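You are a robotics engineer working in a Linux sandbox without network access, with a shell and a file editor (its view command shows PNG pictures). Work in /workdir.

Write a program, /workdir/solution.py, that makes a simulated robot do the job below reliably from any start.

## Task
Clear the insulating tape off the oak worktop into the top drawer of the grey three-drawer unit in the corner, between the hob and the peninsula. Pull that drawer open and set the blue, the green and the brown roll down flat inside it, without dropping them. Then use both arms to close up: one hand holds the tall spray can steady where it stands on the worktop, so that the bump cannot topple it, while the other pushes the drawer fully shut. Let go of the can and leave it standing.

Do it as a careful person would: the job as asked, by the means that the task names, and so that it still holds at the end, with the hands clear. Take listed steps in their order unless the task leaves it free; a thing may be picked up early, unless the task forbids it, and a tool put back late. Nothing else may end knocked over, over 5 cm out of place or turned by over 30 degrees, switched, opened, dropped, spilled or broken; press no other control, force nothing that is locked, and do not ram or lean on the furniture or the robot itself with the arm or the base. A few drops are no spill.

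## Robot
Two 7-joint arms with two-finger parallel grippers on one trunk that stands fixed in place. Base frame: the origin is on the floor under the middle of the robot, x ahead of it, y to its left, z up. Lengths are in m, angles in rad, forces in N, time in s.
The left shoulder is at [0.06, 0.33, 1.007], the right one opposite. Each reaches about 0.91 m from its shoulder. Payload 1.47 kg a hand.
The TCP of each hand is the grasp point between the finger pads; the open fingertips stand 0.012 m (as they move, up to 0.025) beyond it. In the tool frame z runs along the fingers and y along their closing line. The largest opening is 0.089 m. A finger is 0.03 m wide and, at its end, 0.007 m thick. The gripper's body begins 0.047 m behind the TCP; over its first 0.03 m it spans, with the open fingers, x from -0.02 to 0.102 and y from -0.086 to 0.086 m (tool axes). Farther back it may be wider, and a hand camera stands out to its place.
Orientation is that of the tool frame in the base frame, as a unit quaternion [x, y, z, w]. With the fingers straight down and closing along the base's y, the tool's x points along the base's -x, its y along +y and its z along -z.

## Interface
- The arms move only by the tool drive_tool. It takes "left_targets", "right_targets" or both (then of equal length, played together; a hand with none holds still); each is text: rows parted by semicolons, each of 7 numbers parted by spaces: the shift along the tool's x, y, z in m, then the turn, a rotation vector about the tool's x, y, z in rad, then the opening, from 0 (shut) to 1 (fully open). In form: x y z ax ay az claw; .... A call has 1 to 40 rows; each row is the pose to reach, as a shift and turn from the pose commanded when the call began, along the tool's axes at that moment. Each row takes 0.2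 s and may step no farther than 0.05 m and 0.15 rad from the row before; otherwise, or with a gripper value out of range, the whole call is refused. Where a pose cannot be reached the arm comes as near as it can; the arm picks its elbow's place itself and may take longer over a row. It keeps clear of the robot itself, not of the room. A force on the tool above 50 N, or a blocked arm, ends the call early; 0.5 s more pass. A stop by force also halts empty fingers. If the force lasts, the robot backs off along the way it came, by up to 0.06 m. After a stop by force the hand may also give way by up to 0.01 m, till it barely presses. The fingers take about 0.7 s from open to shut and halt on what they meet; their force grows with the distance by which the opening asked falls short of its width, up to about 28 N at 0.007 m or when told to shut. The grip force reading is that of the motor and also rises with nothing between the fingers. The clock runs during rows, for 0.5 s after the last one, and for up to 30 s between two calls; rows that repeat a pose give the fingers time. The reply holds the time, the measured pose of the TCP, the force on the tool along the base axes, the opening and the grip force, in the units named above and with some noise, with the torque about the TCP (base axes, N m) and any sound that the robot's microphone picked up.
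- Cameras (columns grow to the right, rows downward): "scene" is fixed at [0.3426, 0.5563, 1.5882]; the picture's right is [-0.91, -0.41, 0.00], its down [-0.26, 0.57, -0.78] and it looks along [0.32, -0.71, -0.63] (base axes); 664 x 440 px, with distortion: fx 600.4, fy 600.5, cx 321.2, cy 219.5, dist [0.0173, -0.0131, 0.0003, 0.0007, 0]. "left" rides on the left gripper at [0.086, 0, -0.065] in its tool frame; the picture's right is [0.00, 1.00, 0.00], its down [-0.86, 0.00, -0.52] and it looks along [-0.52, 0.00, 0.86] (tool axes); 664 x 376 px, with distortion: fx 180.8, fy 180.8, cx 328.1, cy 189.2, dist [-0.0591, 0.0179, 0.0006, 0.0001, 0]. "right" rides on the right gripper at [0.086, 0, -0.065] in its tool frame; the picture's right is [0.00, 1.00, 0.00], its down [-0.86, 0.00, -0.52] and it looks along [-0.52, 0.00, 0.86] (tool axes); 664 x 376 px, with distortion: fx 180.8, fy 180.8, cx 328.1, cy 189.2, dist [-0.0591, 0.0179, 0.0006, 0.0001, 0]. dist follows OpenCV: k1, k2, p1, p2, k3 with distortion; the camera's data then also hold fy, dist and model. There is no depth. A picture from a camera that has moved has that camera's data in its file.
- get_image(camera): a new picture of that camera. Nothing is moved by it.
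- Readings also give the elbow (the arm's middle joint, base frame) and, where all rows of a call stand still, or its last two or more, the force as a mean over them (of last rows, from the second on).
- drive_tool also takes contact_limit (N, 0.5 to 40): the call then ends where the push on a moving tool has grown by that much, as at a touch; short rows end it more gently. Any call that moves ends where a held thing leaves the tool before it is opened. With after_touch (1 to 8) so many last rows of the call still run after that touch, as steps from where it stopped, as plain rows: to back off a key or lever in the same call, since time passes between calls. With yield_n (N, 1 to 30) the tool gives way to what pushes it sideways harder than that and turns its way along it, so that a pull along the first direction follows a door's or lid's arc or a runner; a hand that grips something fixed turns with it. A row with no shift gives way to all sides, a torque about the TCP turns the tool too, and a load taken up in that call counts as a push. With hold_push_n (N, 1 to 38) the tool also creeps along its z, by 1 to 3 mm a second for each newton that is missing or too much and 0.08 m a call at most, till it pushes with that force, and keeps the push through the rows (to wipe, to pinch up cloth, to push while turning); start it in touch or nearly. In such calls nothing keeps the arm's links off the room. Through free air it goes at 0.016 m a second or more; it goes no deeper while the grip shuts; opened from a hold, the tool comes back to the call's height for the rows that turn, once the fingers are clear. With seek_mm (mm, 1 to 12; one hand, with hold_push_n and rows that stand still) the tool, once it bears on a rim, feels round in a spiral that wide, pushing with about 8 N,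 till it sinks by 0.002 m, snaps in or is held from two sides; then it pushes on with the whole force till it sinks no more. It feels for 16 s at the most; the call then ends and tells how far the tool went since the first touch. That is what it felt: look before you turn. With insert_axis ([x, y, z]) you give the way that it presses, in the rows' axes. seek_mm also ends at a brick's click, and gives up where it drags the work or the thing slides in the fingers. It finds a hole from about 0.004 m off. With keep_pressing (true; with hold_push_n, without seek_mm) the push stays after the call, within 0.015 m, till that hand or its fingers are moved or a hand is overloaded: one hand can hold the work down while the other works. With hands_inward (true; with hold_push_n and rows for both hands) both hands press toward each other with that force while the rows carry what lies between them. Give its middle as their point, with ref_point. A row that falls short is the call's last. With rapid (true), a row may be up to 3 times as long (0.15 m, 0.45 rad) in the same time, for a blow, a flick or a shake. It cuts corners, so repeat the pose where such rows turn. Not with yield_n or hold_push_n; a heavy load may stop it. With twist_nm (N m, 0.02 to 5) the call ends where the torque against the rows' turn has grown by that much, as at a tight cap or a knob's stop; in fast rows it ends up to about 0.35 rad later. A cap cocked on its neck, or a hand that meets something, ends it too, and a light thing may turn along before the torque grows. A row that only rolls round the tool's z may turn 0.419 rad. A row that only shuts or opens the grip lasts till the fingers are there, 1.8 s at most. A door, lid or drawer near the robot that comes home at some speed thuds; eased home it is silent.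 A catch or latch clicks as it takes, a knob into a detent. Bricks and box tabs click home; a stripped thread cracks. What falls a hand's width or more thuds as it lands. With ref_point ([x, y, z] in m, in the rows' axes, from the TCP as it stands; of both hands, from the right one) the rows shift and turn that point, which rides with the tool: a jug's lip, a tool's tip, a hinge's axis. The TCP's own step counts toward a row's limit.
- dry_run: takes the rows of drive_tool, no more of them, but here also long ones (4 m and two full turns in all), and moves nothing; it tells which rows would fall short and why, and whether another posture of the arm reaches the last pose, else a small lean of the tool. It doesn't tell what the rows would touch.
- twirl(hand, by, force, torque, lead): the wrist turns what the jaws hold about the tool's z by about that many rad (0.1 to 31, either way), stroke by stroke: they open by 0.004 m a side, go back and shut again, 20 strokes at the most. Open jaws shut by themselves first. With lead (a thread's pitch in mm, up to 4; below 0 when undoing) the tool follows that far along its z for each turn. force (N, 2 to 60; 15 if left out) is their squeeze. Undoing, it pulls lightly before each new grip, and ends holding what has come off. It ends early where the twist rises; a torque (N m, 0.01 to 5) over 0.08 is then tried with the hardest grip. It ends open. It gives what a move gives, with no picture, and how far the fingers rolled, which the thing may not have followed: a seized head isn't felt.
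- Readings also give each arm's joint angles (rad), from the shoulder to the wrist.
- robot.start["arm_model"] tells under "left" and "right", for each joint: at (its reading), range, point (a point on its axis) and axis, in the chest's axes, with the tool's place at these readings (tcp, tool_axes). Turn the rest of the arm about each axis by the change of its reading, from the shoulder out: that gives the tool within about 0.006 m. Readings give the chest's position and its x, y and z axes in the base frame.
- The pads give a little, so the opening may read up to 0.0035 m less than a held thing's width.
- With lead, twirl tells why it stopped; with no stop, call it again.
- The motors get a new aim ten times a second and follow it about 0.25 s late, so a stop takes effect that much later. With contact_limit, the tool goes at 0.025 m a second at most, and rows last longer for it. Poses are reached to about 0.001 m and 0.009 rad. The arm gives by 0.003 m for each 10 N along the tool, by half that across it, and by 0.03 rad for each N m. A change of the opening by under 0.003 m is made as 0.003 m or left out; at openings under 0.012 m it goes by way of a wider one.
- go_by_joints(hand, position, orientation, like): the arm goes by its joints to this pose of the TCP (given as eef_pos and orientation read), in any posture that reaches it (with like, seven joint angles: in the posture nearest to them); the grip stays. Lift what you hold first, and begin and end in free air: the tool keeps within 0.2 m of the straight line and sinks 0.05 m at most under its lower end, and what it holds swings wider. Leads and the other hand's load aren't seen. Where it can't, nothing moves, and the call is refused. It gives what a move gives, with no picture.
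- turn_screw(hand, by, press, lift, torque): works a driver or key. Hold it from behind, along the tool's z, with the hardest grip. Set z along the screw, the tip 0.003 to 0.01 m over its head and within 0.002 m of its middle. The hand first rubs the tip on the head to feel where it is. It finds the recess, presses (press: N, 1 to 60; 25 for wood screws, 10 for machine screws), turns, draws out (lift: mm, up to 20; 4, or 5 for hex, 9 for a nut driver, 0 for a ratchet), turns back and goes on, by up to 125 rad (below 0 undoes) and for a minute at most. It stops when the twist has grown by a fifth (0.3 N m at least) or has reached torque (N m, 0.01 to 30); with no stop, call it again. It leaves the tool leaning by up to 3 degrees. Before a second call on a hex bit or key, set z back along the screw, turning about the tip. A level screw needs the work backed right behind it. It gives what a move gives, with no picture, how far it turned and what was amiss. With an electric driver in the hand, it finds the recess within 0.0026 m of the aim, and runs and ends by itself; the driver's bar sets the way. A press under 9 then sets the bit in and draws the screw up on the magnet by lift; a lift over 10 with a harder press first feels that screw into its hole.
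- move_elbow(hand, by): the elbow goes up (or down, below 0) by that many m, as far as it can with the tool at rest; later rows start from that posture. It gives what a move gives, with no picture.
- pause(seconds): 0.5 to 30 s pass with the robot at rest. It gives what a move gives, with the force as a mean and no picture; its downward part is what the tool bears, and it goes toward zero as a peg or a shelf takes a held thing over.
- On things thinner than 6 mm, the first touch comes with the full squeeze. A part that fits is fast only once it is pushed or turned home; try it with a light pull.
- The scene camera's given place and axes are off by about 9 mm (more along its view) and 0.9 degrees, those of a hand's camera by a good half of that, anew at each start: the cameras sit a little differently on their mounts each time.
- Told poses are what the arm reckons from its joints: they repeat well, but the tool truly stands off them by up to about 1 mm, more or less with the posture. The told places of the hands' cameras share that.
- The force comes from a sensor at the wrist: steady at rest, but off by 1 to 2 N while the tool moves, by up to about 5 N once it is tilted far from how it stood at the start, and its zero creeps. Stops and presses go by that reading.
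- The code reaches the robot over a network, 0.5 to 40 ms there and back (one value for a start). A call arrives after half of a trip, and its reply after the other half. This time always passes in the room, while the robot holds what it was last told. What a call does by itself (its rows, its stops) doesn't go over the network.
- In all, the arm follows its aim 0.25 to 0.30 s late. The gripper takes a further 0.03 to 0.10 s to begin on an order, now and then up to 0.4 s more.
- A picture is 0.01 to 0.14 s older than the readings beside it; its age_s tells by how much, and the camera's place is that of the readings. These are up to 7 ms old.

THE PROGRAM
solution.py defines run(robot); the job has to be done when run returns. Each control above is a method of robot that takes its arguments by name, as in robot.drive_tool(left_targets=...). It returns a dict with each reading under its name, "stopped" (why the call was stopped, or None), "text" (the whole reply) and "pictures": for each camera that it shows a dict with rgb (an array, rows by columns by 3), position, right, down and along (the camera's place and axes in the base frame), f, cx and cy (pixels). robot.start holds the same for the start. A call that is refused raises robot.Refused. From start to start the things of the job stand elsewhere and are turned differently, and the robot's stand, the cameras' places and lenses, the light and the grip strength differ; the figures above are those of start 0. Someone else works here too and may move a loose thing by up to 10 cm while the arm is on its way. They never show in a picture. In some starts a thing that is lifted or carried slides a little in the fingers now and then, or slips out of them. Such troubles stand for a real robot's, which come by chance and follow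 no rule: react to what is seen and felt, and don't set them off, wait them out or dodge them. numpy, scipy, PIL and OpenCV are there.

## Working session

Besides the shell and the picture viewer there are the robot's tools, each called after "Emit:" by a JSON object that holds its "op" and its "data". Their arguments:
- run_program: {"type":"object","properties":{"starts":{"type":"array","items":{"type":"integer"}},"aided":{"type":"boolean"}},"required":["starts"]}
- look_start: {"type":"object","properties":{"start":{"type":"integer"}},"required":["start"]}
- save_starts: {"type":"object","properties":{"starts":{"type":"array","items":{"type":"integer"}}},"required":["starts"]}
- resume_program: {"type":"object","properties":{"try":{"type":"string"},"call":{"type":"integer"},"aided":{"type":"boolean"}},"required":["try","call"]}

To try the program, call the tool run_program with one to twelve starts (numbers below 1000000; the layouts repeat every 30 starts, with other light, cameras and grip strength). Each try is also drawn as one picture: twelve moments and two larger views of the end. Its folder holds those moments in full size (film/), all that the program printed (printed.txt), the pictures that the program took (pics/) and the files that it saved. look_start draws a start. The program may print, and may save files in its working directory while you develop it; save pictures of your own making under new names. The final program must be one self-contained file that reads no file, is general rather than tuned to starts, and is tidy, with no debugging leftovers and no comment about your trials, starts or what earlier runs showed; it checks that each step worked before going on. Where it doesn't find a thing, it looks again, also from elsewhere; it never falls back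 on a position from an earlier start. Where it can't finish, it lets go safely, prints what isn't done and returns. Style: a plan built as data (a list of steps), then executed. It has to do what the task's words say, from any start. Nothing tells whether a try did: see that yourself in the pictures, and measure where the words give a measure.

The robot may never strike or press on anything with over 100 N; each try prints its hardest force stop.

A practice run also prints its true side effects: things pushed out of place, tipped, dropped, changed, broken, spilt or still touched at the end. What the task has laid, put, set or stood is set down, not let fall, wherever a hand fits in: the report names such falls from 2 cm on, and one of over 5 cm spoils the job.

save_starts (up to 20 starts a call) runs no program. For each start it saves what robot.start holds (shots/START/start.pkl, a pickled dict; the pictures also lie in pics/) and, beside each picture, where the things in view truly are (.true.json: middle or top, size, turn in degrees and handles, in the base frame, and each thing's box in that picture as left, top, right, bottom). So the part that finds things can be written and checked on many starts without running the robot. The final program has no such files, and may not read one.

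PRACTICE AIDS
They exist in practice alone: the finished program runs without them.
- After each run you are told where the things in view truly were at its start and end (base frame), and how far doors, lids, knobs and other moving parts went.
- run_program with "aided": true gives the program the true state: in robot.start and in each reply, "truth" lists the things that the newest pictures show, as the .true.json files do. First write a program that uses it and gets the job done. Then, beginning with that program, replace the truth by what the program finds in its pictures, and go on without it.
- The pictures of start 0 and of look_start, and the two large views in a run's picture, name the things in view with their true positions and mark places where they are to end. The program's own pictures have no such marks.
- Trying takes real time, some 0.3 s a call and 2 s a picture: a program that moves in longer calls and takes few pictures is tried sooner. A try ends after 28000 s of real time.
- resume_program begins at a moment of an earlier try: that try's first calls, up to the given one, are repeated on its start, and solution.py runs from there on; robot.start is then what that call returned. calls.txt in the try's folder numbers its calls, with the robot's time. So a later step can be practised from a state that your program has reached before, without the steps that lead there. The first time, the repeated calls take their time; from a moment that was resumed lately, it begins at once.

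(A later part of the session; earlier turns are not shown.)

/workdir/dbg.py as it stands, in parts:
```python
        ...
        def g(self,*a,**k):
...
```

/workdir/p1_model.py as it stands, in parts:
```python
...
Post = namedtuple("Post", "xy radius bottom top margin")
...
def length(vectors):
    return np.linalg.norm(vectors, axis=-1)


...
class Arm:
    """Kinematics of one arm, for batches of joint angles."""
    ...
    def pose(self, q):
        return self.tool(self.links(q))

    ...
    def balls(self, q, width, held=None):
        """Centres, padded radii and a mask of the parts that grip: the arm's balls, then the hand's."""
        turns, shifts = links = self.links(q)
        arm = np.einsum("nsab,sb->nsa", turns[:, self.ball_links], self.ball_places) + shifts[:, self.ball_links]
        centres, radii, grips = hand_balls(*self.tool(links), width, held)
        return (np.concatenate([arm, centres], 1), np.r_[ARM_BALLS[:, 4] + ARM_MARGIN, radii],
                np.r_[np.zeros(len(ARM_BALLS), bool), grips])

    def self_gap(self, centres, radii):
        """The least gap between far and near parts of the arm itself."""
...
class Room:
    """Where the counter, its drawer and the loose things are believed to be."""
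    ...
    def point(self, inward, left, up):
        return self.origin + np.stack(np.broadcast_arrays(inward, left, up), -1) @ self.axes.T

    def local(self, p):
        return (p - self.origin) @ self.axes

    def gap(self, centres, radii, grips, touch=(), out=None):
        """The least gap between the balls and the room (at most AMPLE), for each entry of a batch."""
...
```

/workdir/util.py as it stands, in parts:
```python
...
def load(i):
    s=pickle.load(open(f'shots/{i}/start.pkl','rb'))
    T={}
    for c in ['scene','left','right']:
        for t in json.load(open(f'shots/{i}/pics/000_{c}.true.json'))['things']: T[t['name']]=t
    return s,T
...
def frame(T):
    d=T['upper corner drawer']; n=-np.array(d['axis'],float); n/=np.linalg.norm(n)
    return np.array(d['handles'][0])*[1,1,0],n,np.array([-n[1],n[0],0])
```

Emit:
{"op": "run_program", "data": {"starts": [52,36,47,35,32,46,54,56,53,40], "aided": true}}

```text
start 52: the program ran to its end; ended at 297 s after 213 calls; force stops 0; side effects: none; picture: runs/010_start52/film.png
truly, at the start (base frame, m): upper corner drawer middle [0.811, -0.21, 0.756], slid to 0.0 (shut 0.0, open 0.42); blue insulating tape middle [0.868, -0.027, 0.919], turned 110.0 degrees; green insulating tape middle [0.85, -0.117, 0.92], turned 180.0 degrees; brown insulating tape middle [0.858, -0.229, 0.919], turned -114.0 degrees; spray can middle [0.645, -0.101, 0.999], turned -141.0 degrees; lid middle [0.645, -0.101, 1.083], turned -141.0 degrees
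truly, at the end (base frame, m): upper corner drawer middle [0.811, -0.21, 0.756], slid to 0.0 (shut 0.0, open 0.42); spray can middle [0.645, -0.101, 0.999], turned -141.0 degrees
truly, parts that move: upper corner drawer slides from 0 (shut) to 420 (open) mm: 0 at the start, 0 to 293.6 on the way, 0 at the end; hob zone four key slides from 0 (shut) to 2 (open) mm: -0 at the start, -0 to -0 on the way, -0 at the end; medium corner drawer slides from 0 (shut) to 420 (open) mm: 0 at the start, 0 to 0 on the way, 0 at the end; hob zone three key slides from 0 (shut) to 2 (open) mm: -0 at the start, -0 to -0 on the way, -0 at the end; hob zone two key slides from 0 (shut) to 2 (open) mm: -0 at the start, -0 to -0 on the way, -0 at the end; narrow peninsula cupboard door turns from 0 (shut) to 88 (open) degrees: 0 at the start, 0 to 0 on the way, 0 at the end
Done.

start 36: the program ran to its end; ended at 246 s after 185 calls; force stops 0; side effects: none; picture: runs/010_start36/film.png
truly, at the start (base frame, m): upper corner drawer middle [0.687, 0.39, 0.756], slid to 0.0 (shut 0.0, open 0.42); blue insulating tape middle [0.566, 0.581, 0.919], turned -49.0 degrees; green insulating tape middle [0.626, 0.505, 0.919], turned -51.0 degrees; brown insulating tape middle [0.73, 0.397, 0.919], turned -127.0 degrees; spray can middle [0.552, 0.698, 0.999], turned -148.0 degrees; lid middle [0.552, 0.698, 1.083], turned -148.0 degrees; hob zone four key middle [0.159, 0.76, 0.915], slid to -0.0 (shut 0.0, open 0.002)
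truly, at the end (base frame, m): upper corner drawer middle [0.687, 0.39, 0.756], slid to -0.0 (shut 0.0, open 0.42); spray can middle [0.552, 0.698, 0.999], turned -148.0 degrees
truly, parts that move: upper corner drawer slides from 0 (shut) to 420 (open) mm: 0 at the start, 0 to 268.8 on the way, -0 at the end; hob zone four key slides from 0 (shut) to 2 (open) mm: -0 at the start, -0 to -0 on the way, -0 at the end; medium corner drawer slides from 0 (shut) to 420 (open) mm: 0 at the start, 0 to 0 on the way, 0 at the end; narrow peninsula cupboard door turns from 0 (shut) to 88 (open) degrees: 0 at the start, 0 to 0 on the way, 0 at the end
Done.

start 47: the program ran to its end; ended at 236 s after 180 calls; force stops 0; side effects: none; picture: runs/010_start47/film.png
truly, at the start (base frame, m): upper corner drawer middle [0.812, -0.26, 0.756], slid to 0.0 (shut 0.0, open 0.42); blue insulating tape middle [0.86, -0.08, 0.919], turned 132.0 degrees; green insulating tape middle [0.869, -0.18, 0.92], turned 180.0 degrees; brown insulating tape middle [0.857, -0.298, 0.919], turned 23.0 degrees; spray can middle [0.676, -0.005, 0.999], turned 7.0 degrees; lid middle [0.676, -0.005, 1.083], turned 7.0 degrees
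truly, at the end (base frame, m): upper corner drawer middle [0.812, -0.26, 0.756], slid to 0.0 (shut 0.0, open 0.42); spray can middle [0.676, -0.005, 0.999], turned 8.0 degrees
truly, parts that move: upper corner drawer slides from 0 (shut) to 420 (open) mm: 0 at the start, 0 to 295.7 on the way, 0 at the end; hob zone four key slides from 0 (shut) to 2 (open) mm: -0 at the start, -0 to -0 on the way, -0 at the end; hob zone three key slides from 0 (shut) to 2 (open) mm: -0 at the start, -0 to -0 on the way, -0 at the end; medium corner drawer slides from 0 (shut) to 420 (open) mm: 0 at the start, 0 to 0 on the way, 0 at the end; narrow peninsula cupboard door turns from 0 (shut) to 88 (open) degrees: 0 at the start, 0 to 0 on the way, 0 at the end; hob zone two key slides from 0 (shut) to 2 (open) mm: -0 at the start, -0 to -0 on the way, -0 at the end; hob zone one key slides from 0 (shut) to 2 (open) mm: -0 at the start, -0 to -0 on the way, -0 at the end
Done.

start 35: the program ran to its end; ended at 269 s after 189 calls; force stops 0; side effects: none; picture: runs/010_start35/film.png
truly, at the start (base frame, m): upper corner drawer middle [0.811, -0.16, 0.756], slid to 0.0 (shut 0.0, open 0.42); blue insulating tape middle [0.836, 0.066, 0.919], turned -133.0 degrees; green insulating tape middle [0.861, -0.043, 0.92], turned 152.0 degrees; brown insulating tape middle [0.833, -0.21, 0.919], turned 180.0 degrees; spray can middle [0.652, -0.049, 0.999], turned 26.0 degrees; lid middle [0.652, -0.049, 1.083], turned 26.0 degrees
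truly, at the end (base frame, m): upper corner drawer middle [0.811, -0.16, 0.756], slid to 0.0 (shut 0.0, open 0.42); spray can middle [0.652, -0.049, 0.999], turned 26.0 degrees
truly, parts that move: upper corner drawer slides from 0 (shut) to 420 (open) mm: 0 at the start, 0 to 295.4 on the way, 0 at the end; medium corner drawer slides from 0 (shut) to 420 (open) mm: 0 at the start, 0 to 0 on the way, 0 at the end; narrow peninsula cupboard door turns from 0 (shut) to 88 (open) degrees: 0 at the start, 0 to 0 on the way, 0 at the end; hob zone four key slides from 0 (shut) to 2 (open) mm: -0 at the start, -0 to -0 on the way, -0 at the end; hob zone three key slides from 0 (shut) to 2 (open) mm: -0 at the start, -0 to -0 on the way, -0 at the end; hob zone two key slides from 0 (shut) to 2 (open) mm: -0 at the start, -0 to -0 on the way, -0 at the end
Done.

start 32: the program ran to its end; ended at 235 s after 178 calls; force stops 1, the hardest at 50 N; side effects: none; picture: runs/010_start32/film.png
truly, at the start (base frame, m): upper corner drawer middle [0.687, 0.461, 0.756], slid to 0.0 (shut 0.0, open 0.42); blue insulating tape middle [0.573, 0.632, 0.919], turned -105.0 degrees; green insulating tape middle [0.646, 0.533, 0.92], turned -135.0 degrees; brown insulating tape middle [0.769, 0.446, 0.919], turned -171.0 degrees; spray can middle [0.474, 0.521, 0.999], turned -89.0 degrees; lid middle [0.474, 0.521, 1.083], turned -89.0 degrees
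truly, at the end (base frame, m): upper corner drawer middle [0.687, 0.461, 0.756], slid to 0.0 (shut 0.0, open 0.42); spray can middle [0.475, 0.521, 0.999], turned -89.0 degrees; lid middle [0.475, 0.521, 1.083], turned -89.0 degrees
truly, parts that move: upper corner drawer slides from 0 (shut) to 420 (open) mm: 0 at the start, 0 to 269.1 on the way, 0 at the end; medium corner drawer slides from 0 (shut) to 420 (open) mm: 0 at the start, 0 to 0 on the way, 0 at the end; narrow peninsula cupboard door turns from 0 (shut) to 88 (open) degrees: 0 at the start, 0 to 0 on the way, 0 at the end
Done.

start 46: the program ran to its end; ended at 220 s after 174 calls; force stops 0; side effects: none; picture: runs/010_start46/film.png
truly, at the start (base frame, m): upper corner drawer middle [0.758, 0.39, 0.756], slid to 0.0 (shut 0.0, open 0.42); blue insulating tape middle [0.636, 0.576, 0.919], turned -26.0 degrees; green insulating tape middle [0.695, 0.501, 0.92], turned 166.0 degrees; brown insulating tape middle [0.799, 0.396, 0.919], turned 7.0 degrees; spray can middle [0.471, 0.461, 0.999], turned 124.0 degrees; lid middle [0.471, 0.461, 1.083], turned 124.0 degrees; hob zone four key middle [0.23, 0.76, 0.915], slid to -0.0 (shut 0.0, open 0.002); hob zone three key middle [0.194, 0.795, 0.915], slid to -0.0 (shut 0.0, open 0.002)
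truly, at the end (base frame, m): upper corner drawer middle [0.758, 0.39, 0.756], slid to 0.0 (shut 0.0, open 0.42); spray can middle [0.471, 0.461, 0.999], turned 124.0 degrees; lid middle [0.471, 0.461, 1.083], turned 124.0 degrees
truly, parts that move: upper corner drawer slides from 0 (shut) to 420 (open) mm: 0 at the start, 0 to 298.6 on the way, 0 at the end; hob zone four key slides from 0 (shut) to 2 (open) mm: -0 at the start, -0 to -0 on the way, -0 at the end; hob zone three key slides from 0 (shut) to 2 (open) mm: -0 at the start, -0 to -0 on the way, -0 at the end; medium corner drawer slides from 0 (shut) to 420 (open) mm: 0 at the start, 0 to 0 on the way, 0 at the end; narrow peninsula cupboard door turns from 0 (shut) to 88 (open) degrees: 0 at the start, 0 to 0 on the way, 0 at the end
Done.

start 54: the program ran to its end; ended at 230 s after 179 calls; force stops 0; side effects: none; picture: runs/010_start54/film.png
truly, at the start (base frame, m): upper corner drawer middle [0.793, 0.425, 0.756], slid to 0.0 (shut 0.0, open 0.42); blue insulating tape middle [0.663, 0.593, 0.919], turned -135.0 degrees; green insulating tape middle [0.734, 0.547, 0.919], turned 50.0 degrees; brown insulating tape middle [0.858, 0.423, 0.919], turned -92.0 degrees; spray can middle [0.542, 0.682, 0.999], turned 155.0 degrees; lid middle [0.542, 0.682, 1.083], turned 155.0 degrees; hob zone four key middle [0.265, 0.795, 0.915], slid to -0.0 (shut 0.0, open 0.002); hob zone three key middle [0.23, 0.831, 0.915], slid to -0.0 (shut 0.0, open 0.002)
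truly, at the end (base frame, m): upper corner drawer middle [0.793, 0.425, 0.756], slid to 0.0 (shut 0.0, open 0.42); spray can middle [0.542, 0.681, 0.999], turned 155.0 degrees; lid middle [0.542, 0.681, 1.083], turned 155.0 degrees; hob zone four key middle [0.265, 0.795, 0.915], slid to -0.0 (shut 0.0, open 0.002)
truly, parts that move: upper corner drawer slides from 0 (shut) to 420 (open) mm: 0 at the start, 0 to 299.4 on the way, 0 at the end; hob zone four key slides from 0 (shut) to 2 (open) mm: -0 at the start, -0 to -0 on the way, -0 at the end; hob zone three key slides from 0 (shut) to 2 (open) mm: -0 at the start, -0 to -0 on the way, -0 at the end; medium corner drawer slides from 0 (shut) to 420 (open) mm: 0 at the start, 0 to 0 on the way, 0 at the end; narrow peninsula cupboard door turns from 0 (shut) to 88 (open) degrees: 0 at the start, 0 to 0 on the way, 0 at the end; hob zone two key slides from 0 (shut) to 2 (open) mm: -0 at the start, -0 to -0 on the way, -0 at the end
Done.

start 56: the program ran to its end; ended at 246 s after 191 calls; force stops 0; side effects: none; picture: runs/010_start56/film.png
truly, at the start (base frame, m): upper corner drawer middle [0.761, -0.26, 0.756], slid to 0.0 (shut 0.0, open 0.42); blue insulating tape middle [0.783, -0.041, 0.919], turned -118.0 degrees; green insulating tape middle [0.803, -0.142, 0.919], turned -104.0 degrees; brown insulating tape middle [0.788, -0.283, 0.919], turned -46.0 degrees; spray can middle [0.586, -0.076, 0.999], turned -99.0 degrees; lid middle [0.586, -0.076, 1.083], turned -99.0 degrees
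truly, at the end (base frame, m): upper corner drawer middle [0.761, -0.26, 0.756], slid to 0.0 (shut 0.0, open 0.42); spray can middle [0.586, -0.076, 0.999], turned -98.0 degrees
truly, parts that move: upper corner drawer slides from 0 (shut) to 420 (open) mm: 0 at the start, 0 to 296.1 on the way, 0 at the end; medium corner drawer slides from 0 (shut) to 420 (open) mm: 0 at the start, 0 to 0 on the way, 0 at the end; hob zone four key slides from 0 (shut) to 2 (open) mm: -0 at the start, -0 to -0 on the way, -0 at the end; narrow peninsula cupboard door turns from 0 (shut) to 88 (open) degrees: 0 at the start, 0 to 0 on the way, 0 at the end; hob zone three key slides from 0 (shut) to 2 (open) mm: -0 at the start, -0 to -0 on the way, -0 at the end; hob zone two key slides from 0 (shut) to 2 (open) mm: -0 at the start, -0 to -0 on the way, -0 at the end; hob zone one key slides from 0 (shut) to 2 (open) mm: -0 at the start, -0 to -0 on the way, -0 at the end
Done.

start 53: the program ran to its end; ended at 250 s after 186 calls; force stops 0; side effects: none; picture: runs/010_start53/film.png
truly, at the start (base frame, m): upper corner drawer middle [0.761, -0.16, 0.756], slid to 0.0 (shut 0.0, open 0.42); blue insulating tape middle [0.8, 0.037, 0.919], turned 180.0 degrees; green insulating tape middle [0.783, -0.054, 0.919], turned 44.0 degrees; brown insulating tape middle [0.775, -0.208, 0.919], turned -88.0 degrees; spray can middle [0.787, 0.138, 0.999], turned -128.0 degrees; lid middle [0.787, 0.138, 1.083], turned -128.0 degrees
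truly, at the end (base frame, m): upper corner drawer middle [0.761, -0.16, 0.756], slid to -0.0 (shut 0.0, open 0.42); spray can middle [0.787, 0.138, 0.999], turned -128.0 degrees; hob zone four key middle [0.65, 0.475, 0.915], slid to -0.0 (shut 0.0, open 0.002); hob zone three key middle [0.65, 0.525, 0.915], slid to -0.0 (shut 0.0, open 0.002)
truly, parts that move: upper corner drawer slides from 0 (shut) to 420 (open) mm: 0 at the start, 0 to 294.4 on the way, -0 at the end; hob zone four key slides from 0 (shut) to 2 (open) mm: -0 at the start, -0 to -0 on the way, -0 at the end; hob zone three key slides from 0 (shut) to 2 (open) mm: -0 at the start, -0 to -0 on the way, -0 at the end; medium corner drawer slides from 0 (shut) to 420 (open) mm: 0 at the start, 0 to 0 on the way, 0 at the end; narrow peninsula cupboard door turns from 0 (shut) to 88 (open) degrees: 0 at the start, 0 to 0 on the way, 0 at the end; hob zone two key slides from 0 (shut) to 2 (open) mm: -0 at the start, -0 to -0 on the way, -0 at the end; hob zone one key slides from 0 (shut) to 2 (open) mm: -0 at the start, -0 to -0 on the way, -0 at the end
Done.

start 40: the program ran to its end; ended at 255 s after 186 calls; force stops 0; side effects: none; picture: runs/010_start40/film.png
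truly, at the start (base frame, m): upper corner drawer middle [0.811, -0.21, 0.756], slid to 0.0 (shut 0.0, open 0.42); blue insulating tape middle [0.868, 0.0, 0.919], turned 180.0 degrees; green insulating tape middle [0.869, -0.099, 0.92], turned -155.0 degrees; brown insulating tape middle [0.849, -0.231, 0.919], turned -35.0 degrees; spray can middle [0.933, 0.174, 0.999], turned 59.0 degrees
truly, at the end (base frame, m): upper corner drawer middle [0.811, -0.21, 0.756], slid to -0.0 (shut 0.0, open 0.42); spray can middle [0.933, 0.173, 0.999], turned 59.0 degrees
truly, parts that move: upper corner drawer slides from 0 (shut) to 420 (open) mm: 0 at the start, 0 to 294.5 on the way, -0 at the end; hob zone four key slides from 0 (shut) to 2 (open) mm: -0 at the start, -0 to -0 on the way, -0 at the end; medium corner drawer slides from 0 (shut) to 420 (open) mm: 0 at the start, 0 to 0 on the way, 0 at the end; narrow peninsula cupboard door turns from 0 (shut) to 88 (open) degrees: 0 at the start, 0 to 0 on the way, 0 at the end
Done.
```

```bash
cd /workdir; grep -n -B7 -A6 "above 50\|50 N\|force on the tool was\|overload\|blocked arm" runs/010_start32/trace.txt | cut -c1-300 | head -40; echo; grep -h "stopped" runs/010_*/trace.txt | sed 's/.*stopped/stopped/' | cut -c1-90 | sed 's/row [0-9]*//' | sort | uniq -c; grep -c "missed\|not as planned\|slipped\|blocked\|hop refused" runs/010_*/trace.txt; grep -h "sound\|heard" runs/010_*/trace.txt | cut -c1-60,140-330 | head
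```

```text
156-[  524]    eyes#44 forget (9,) -> None seen ['blue', 'brown', 'can', 'green'] out 0.269 can[0.109, 0.194] blue[-0.083, -0.105] green[-0.134, -0.151] brown[-0.066, 0.073]
157-[  524]    eyes#45 forget ('blue',) -> None seen ['blue', 'brown', 'can', 'green'] out 0.269 can[0.109, 0.194] green[-0.134, -0.151] brown[-0.066, 0.073]
158-[  524]    eyes#46 forget ('green',) -> None seen ['blue', 'brown', 'can', 'green'] out 0.269 can[0.109, 0.194] brown[-0.066, 0.073]
159-[  524]    eyes#47 forget ('brown',) -> None seen ['blue', 'brown', 'can', 'green'] out 0.269 can[0.109, 0.194]
160-[  535] r t194.5 loc[-0.697, -0.372, 1.319] e[0.2, 0.5, -0.4] F[-0.4, 0.2, 0.4] w0.0 q[0.24, -0.42, -1.14, 1.82, 1.1, 2.22, -1.82]  
161-[  542] r t197.0 loc[-0.424, -0.516, 1.076] e[-0.0, 0.2, -0.4] F[-0.2, 0.6, 0.0] w0.0 q[0.54, -0.13, -0.78, 2.07, 0.85, 0.89, -1.1]  
162-[  548] r t199.2 loc[-0.257, -0.418, 1.03] e[0.3, 0.2, -0.3] F[0.1, 0.4, 0.4] w0.0 q[0.89, 0.15, -0.48, 2.32, 0.59, -0.45, -0.38]  
163:[  554] r t201.2 loc[-0.29, -0.408, 0.935] e[138.9, -87.7, -22.7] F[-0.8, 1.5, 1.2] w0.0 q[1.5, 0.6, -1.07, 2.44, 0.52, -0.49, 0.62] stopped (right hand): the force on the tool passed its limit at 50 N (the readings are from after the stop); the commanded pose is now the measured on 
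164-[  562] r t203.9 loc[-0.231, -0.287, 0.993] e[0.2, 0.9, -0.2] F[-0.3, 0.6, 0.6] w0.0 q[1.47, 0.55, -0.9, 2.48, 0.32, -1.0, -0.87]  
165-[  567] r t205.8 loc[-0.338, -0.204, 0.844] e[-0.0, -0.2, -0.7] F[-0.2, 0.9, 0.6] w0.0 q[1.5, 0.67, -0.74, 2.83, 0.19, -1.18, -1.8]  
166-[  571] r t207.6 loc[-0.292, -0.099, 0.832] e[0.0, -0.1, -0.3] F[-0.3, 0.2, 0.6] w0.0 q[1.49, 0.76, -0.66, 2.68, -0.0, -1.28, -2.66]  
167-[  575] r t208.9 loc[-0.268, -0.1, 0.832] e[0.3, -0.5, -0.2] F[-0.6, 0.8, 0.3] w0.0 q[1.47, 0.77, -0.66, 2.6, -0.03, -1.22, -2.66]  
168-[  593] r t213.5 loc[-0.03, -0.099, 0.833] e[-0.7, -0.9, -0.0] F[-3.1, -2.6, 0.3] w0.0 q[1.18, 1.06, -0.58, 1.68, -0.19, -0.66, -2.5]  
169-[  603] r t215.8 loc[0.002, -0.1, 0.834] e[-8.2, -8.7, 0.8] F[-1.6, -0.8, 1.3] w0.0 q[1.12, 1.12, -0.55, 1.51, -0.22, -0.58, -2.47] stopped in row 2 (right hand): the force on the tool changed by as much as was asked; the commanded pose now lies on the row's line, as far along as t ['heard: clic

      1 stopped (right hand): the force on the tool passed its limit at 50 N (the readings are fro
     17 stopped in  (left hand): the force on the tool changed by as much as was asked; the c
     35 stopped in  (right hand): the force on the tool changed by as much as was asked; the 
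runs/010_start32/trace.txt:0
runs/010_start35/trace.txt:0
runs/010_start36/trace.txt:1
runs/010_start40/trace.txt:0
runs/010_start46/trace.txt:0
runs/010_start47/trace.txt:0
runs/010_start52/trace.txt:0
runs/010_start53/trace.txt:0
runs/010_start54/trace.txt:0
runs/010_start56/trace.txt:1
[  603] r t215.8 loc[0.002, -0.1, 0.834] e[-8.2, -8.7, 0.8]  in row 2 (right hand): the force on the tool changed by as much as was asked; the commanded pose now lies on the row's line, as far along as t ['heard: click']
[  696] r t247.7 loc[0.006, 0.064, 0.799] e[-10.5, 0.2, -0.0 row 2 (right hand): the force on the tool changed by as much as was asked; the commanded pose now lies on the row's line, as far along as t ['heard: click']
[  653] r t221.8 loc[0.002, 0.073, 0.806] e[-9.4, -7.3, 0.2] in row 2 (right hand): the force on the tool changed by as much as was asked; the commanded pose now lies on the row's line, as far along as t ['heard: click']
[  674] r t236.0 loc[0.005, 0.099, 0.773] e[-10.7, -0.0, 0.6 in row 2 (right hand): the force on the tool changed by as much as was asked; the commanded pose now lies on the row's line, as far along as t ['heard: click']
[  588] r t201.4 loc[0.002, -0.116, 0.793] e[-8.6, -7.8, 0.7 row 2 (right hand): the force on the tool changed by as much as was asked; the commanded pose now lies on the row's line, as far along as t ['heard: click']
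[  596] r t218.3 loc[0.007, 0.153, 0.779] e[-10.8, 0.3, 0.9] row 2 (right hand): the force on the tool changed by as much as was asked; the commanded pose now lies on the row's line, as far along as t ['heard: click']
[  713] r t277.1 loc[0.004, 0.084, 0.805] e[-12.0, 0.3, -0.3in row 2 (right hand): the force on the tool changed by as much as was asked; the commanded pose now lies on the row's line, as far along as t ['heard: click']
[  634] r t230.9 loc[0.005, 0.087, 0.782] e[-10.7, -0.1, 0.3n row 2 (right hand): the force on the tool changed by as much as was asked; the commanded pose now lies on the row's line, as far along as t ['heard: click']
[  568] r t208.2 loc[0.002, -0.033, 0.835] e[-8.8, -7.6, -1. in row 2 (right hand): the force on the tool changed by as much as was asked; the commanded pose now lies on the row's line, as far along as t ['heard: click']
[  633] r t227.7 loc[0.003, 0.094, 0.836] e[-10.9, 0.6, 0.8]in row 2 (right hand): the force on the tool changed by as much as was asked; the commanded pose now lies on the row's line, as far along as t ['heard: click']
```

```bash
cd /workdir; grep -n "go_by" runs/010_start32/calls.txt | sed -n '1p;$p' | cut -c1-400; grep -n "" runs/010_start32/calls.txt | sed -n '158,166p' | cut -c1-420
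```

```text
4:4 1.7 s go_by_joints
175:175 234.6 s go_by_joints
158:158 205.8 s go_by_joints
159:159 207.6 s go_by_joints
160:160 208.9 s drive_tool
161:161 213.5 s drive_tool
162:162 215.8 s drive_tool
163:163 216.9 s drive_tool
164:164 217.0 s get_image
165:165 217.0 s get_image
166:166 217.0 s get_image
```

```bash
cd /workdir; cat > t8.py <<'E'
exec(open('p1_model.py').read())
from util import *
s,T=load(32);O,n,l=frame(T);room=Room(O,np.arctan2(n[1],n[0]));room.out=0.269;room.posts['can']=Post(np.array([0.474,0.521]),0.033,0.91,1.109,0.01)
arm=Arm(s,'right')
q0=np.array([0.54,-0.13,-0.78,2.07,0.85,0.89,-1.1]);qa=np.array([0.89,0.15,-0.48,2.32,0.59,-0.45,-0.38]);qs=np.array([1.5,0.6,-1.07,2.44,0.52,-0.49,0.62])
target=room.point(-0.29,-0.408,0.935)-np.array([0.1389,-0.0877,-0.0227]);print('target',room.local(target).round(3))
for name,a,b,ss in(('to stop',qa,qs,np.arange(0,3.1,0.25)),('onward',q0,qa,np.arange(1,2.3,0.125))):
  print(name)
  for t in ss:
    q=(a+t*(b-a))[None];p,R=arm.pose(q);c,r,g=arm.balls(q,0.0)
    print(t,q[0].round(2),room.local(p[0]).round(3),'z_tool',(R[0][:,2]@room.axes).round(2),'gap',room.gap(c[:,5:],r[5:],g[5:]).round(3),'self',arm.self_gap(c,r).round(3),'to target',length(p[0]-target).round(3))
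E
python t8.py
```

```text
target [-0.326 -0.248  0.958]
to stop
0.0 [ 0.89  0.15 -0.48  2.32  0.59 -0.45 -0.38] [-0.261 -0.423  1.028] z_tool [ 0.69 -0.56 -0.45] gap [0.03] self [0.152] to target 0.2
0.25 [ 1.04  0.26 -0.63  2.35  0.57 -0.46 -0.13] [-0.266 -0.416  0.977] z_tool [ 0.64 -0.58 -0.5 ] gap [0.03] self [0.151] to target 0.18
0.5 [ 1.2   0.38 -0.78  2.38  0.55 -0.47  0.12] [-0.275 -0.411  0.943] z_tool [ 0.59 -0.61 -0.53] gap [0.006] self [0.15] to target 0.172
0.75 [ 1.35  0.49 -0.92  2.41  0.54 -0.48  0.37] [-0.284 -0.408  0.929] z_tool [ 0.56 -0.65 -0.51] gap [-0.006] self [0.147] to target 0.169
1.0 [ 1.5   0.6  -1.07  2.44  0.52 -0.49  0.62] [-0.289 -0.405  0.934] z_tool [ 0.54 -0.7  -0.46] gap [-0.002] self [0.138] to target 0.163
1.25 [ 1.65  0.71 -1.22  2.47  0.5  -0.5   0.87] [-0.29  -0.397  0.958] z_tool [ 0.55 -0.75 -0.38] gap [0.02] self [0.13] to target 0.154
1.5 [ 1.81  0.82 -1.37  2.5   0.49 -0.51  1.12] [-0.288 -0.381  1.   ] z_tool [ 0.58 -0.77 -0.27] gap [0.03] self [0.123] to target 0.145
1.75 [ 1.96  0.94 -1.51  2.53  0.47 -0.52  1.37] [-0.284 -0.353  1.055] z_tool [ 0.62 -0.77 -0.13] gap [0.016] self [0.116] to target 0.149
2.0 [ 2.11  1.05 -1.66  2.56  0.45 -0.53  1.62] [-0.284 -0.311  1.119] z_tool [ 0.67 -0.74  0.02] gap [-0.018] self [0.111] to target 0.178
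2.25 [ 2.26  1.16 -1.81  2.59  0.43 -0.54  1.87] [-0.295 -0.256  1.189] z_tool [ 0.71 -0.68  0.18] gap [-0.023] self [0.107] to target 0.233
2.5 [ 2.42  1.27 -1.96  2.62  0.42 -0.55  2.12] [-0.32  -0.191  1.258] z_tool [ 0.74 -0.59  0.34] gap [-0.015] self [0.103] to target 0.306
2.75 [ 2.57  1.39 -2.1   2.65  0.4  -0.56  2.37] [-0.365 -0.122  1.324] z_tool [ 0.73 -0.47  0.49] gap [-0.018] self [0.101] to target 0.389
3.0 [ 2.72  1.5  -2.25  2.68  0.38 -0.57  2.62] [-0.431 -0.058  1.381] z_tool [ 0.69 -0.36  0.63] gap [0.014] self [0.099] to target 0.476
onward
1.0 [ 0.89  0.15 -0.48  2.32  0.59 -0.45 -0.38] [-0.261 -0.423  1.028] z_tool [ 0.69 -0.56 -0.45] gap [0.03] self [0.152] to target 0.2
1.125 [ 0.93  0.19 -0.44  2.35  0.56 -0.62 -0.29] [-0.245 -0.386  1.036] z_tool [ 0.74 -0.57 -0.35] gap [0.03] self [0.138] to target 0.178
1.25 [ 0.98  0.22 -0.4   2.38  0.52 -0.78 -0.2 ] [-0.233 -0.344  1.045] z_tool [ 0.8  -0.55 -0.25] gap [0.03] self [0.123] to target 0.159
1.375 [ 1.02  0.26 -0.37  2.41  0.49 -0.95 -0.11] [-0.226 -0.296  1.053] z_tool [ 0.85 -0.51 -0.14] gap [0.03] self [0.107] to target 0.147
1.5 [ 1.06  0.29 -0.33  2.44  0.46 -1.12 -0.02] [-0.226 -0.245  1.062] z_tool [ 0.9  -0.44 -0.03] gap [0.03] self [0.089] to target 0.145
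1.625 [ 1.11  0.33 -0.29  2.48  0.43 -1.29  0.07] [-0.233 -0.192  1.07 ] z_tool [ 0.93 -0.35  0.08] gap [0.03] self [0.07] to target 0.156
1.75 [ 1.15  0.36 -0.25  2.51  0.39 -1.46  0.16] [-0.248 -0.138  1.076] z_tool [ 0.95 -0.25  0.18] gap [0.03] self [0.05] to target 0.18
1.875 [ 1.2   0.4  -0.22  2.54  0.36 -1.62  0.25] [-0.271 -0.087  1.083] z_tool [ 0.95 -0.14  0.28] gap [0.03] self [0.03] to target 0.211
2.0 [ 1.24  0.43 -0.18  2.57  0.33 -1.79  0.34] [-0.302 -0.04   1.088] z_tool [ 0.93 -0.02  0.37] gap [0.03] self [0.009] to target 0.247
2.125 [ 1.28  0.47 -0.14  2.6   0.3  -1.96  0.43] [-0.34   0.002  1.092] z_tool [0.88 0.08 0.46] gap [0.03] self [-0.011] to target 0.284
2.25 [ 1.33  0.5  -0.1   2.63  0.26 -2.12  0.52] [-0.383  0.035  1.096] z_tool [0.82 0.18 0.55] gap [0.03] self [-0.029] to target 0.32
```

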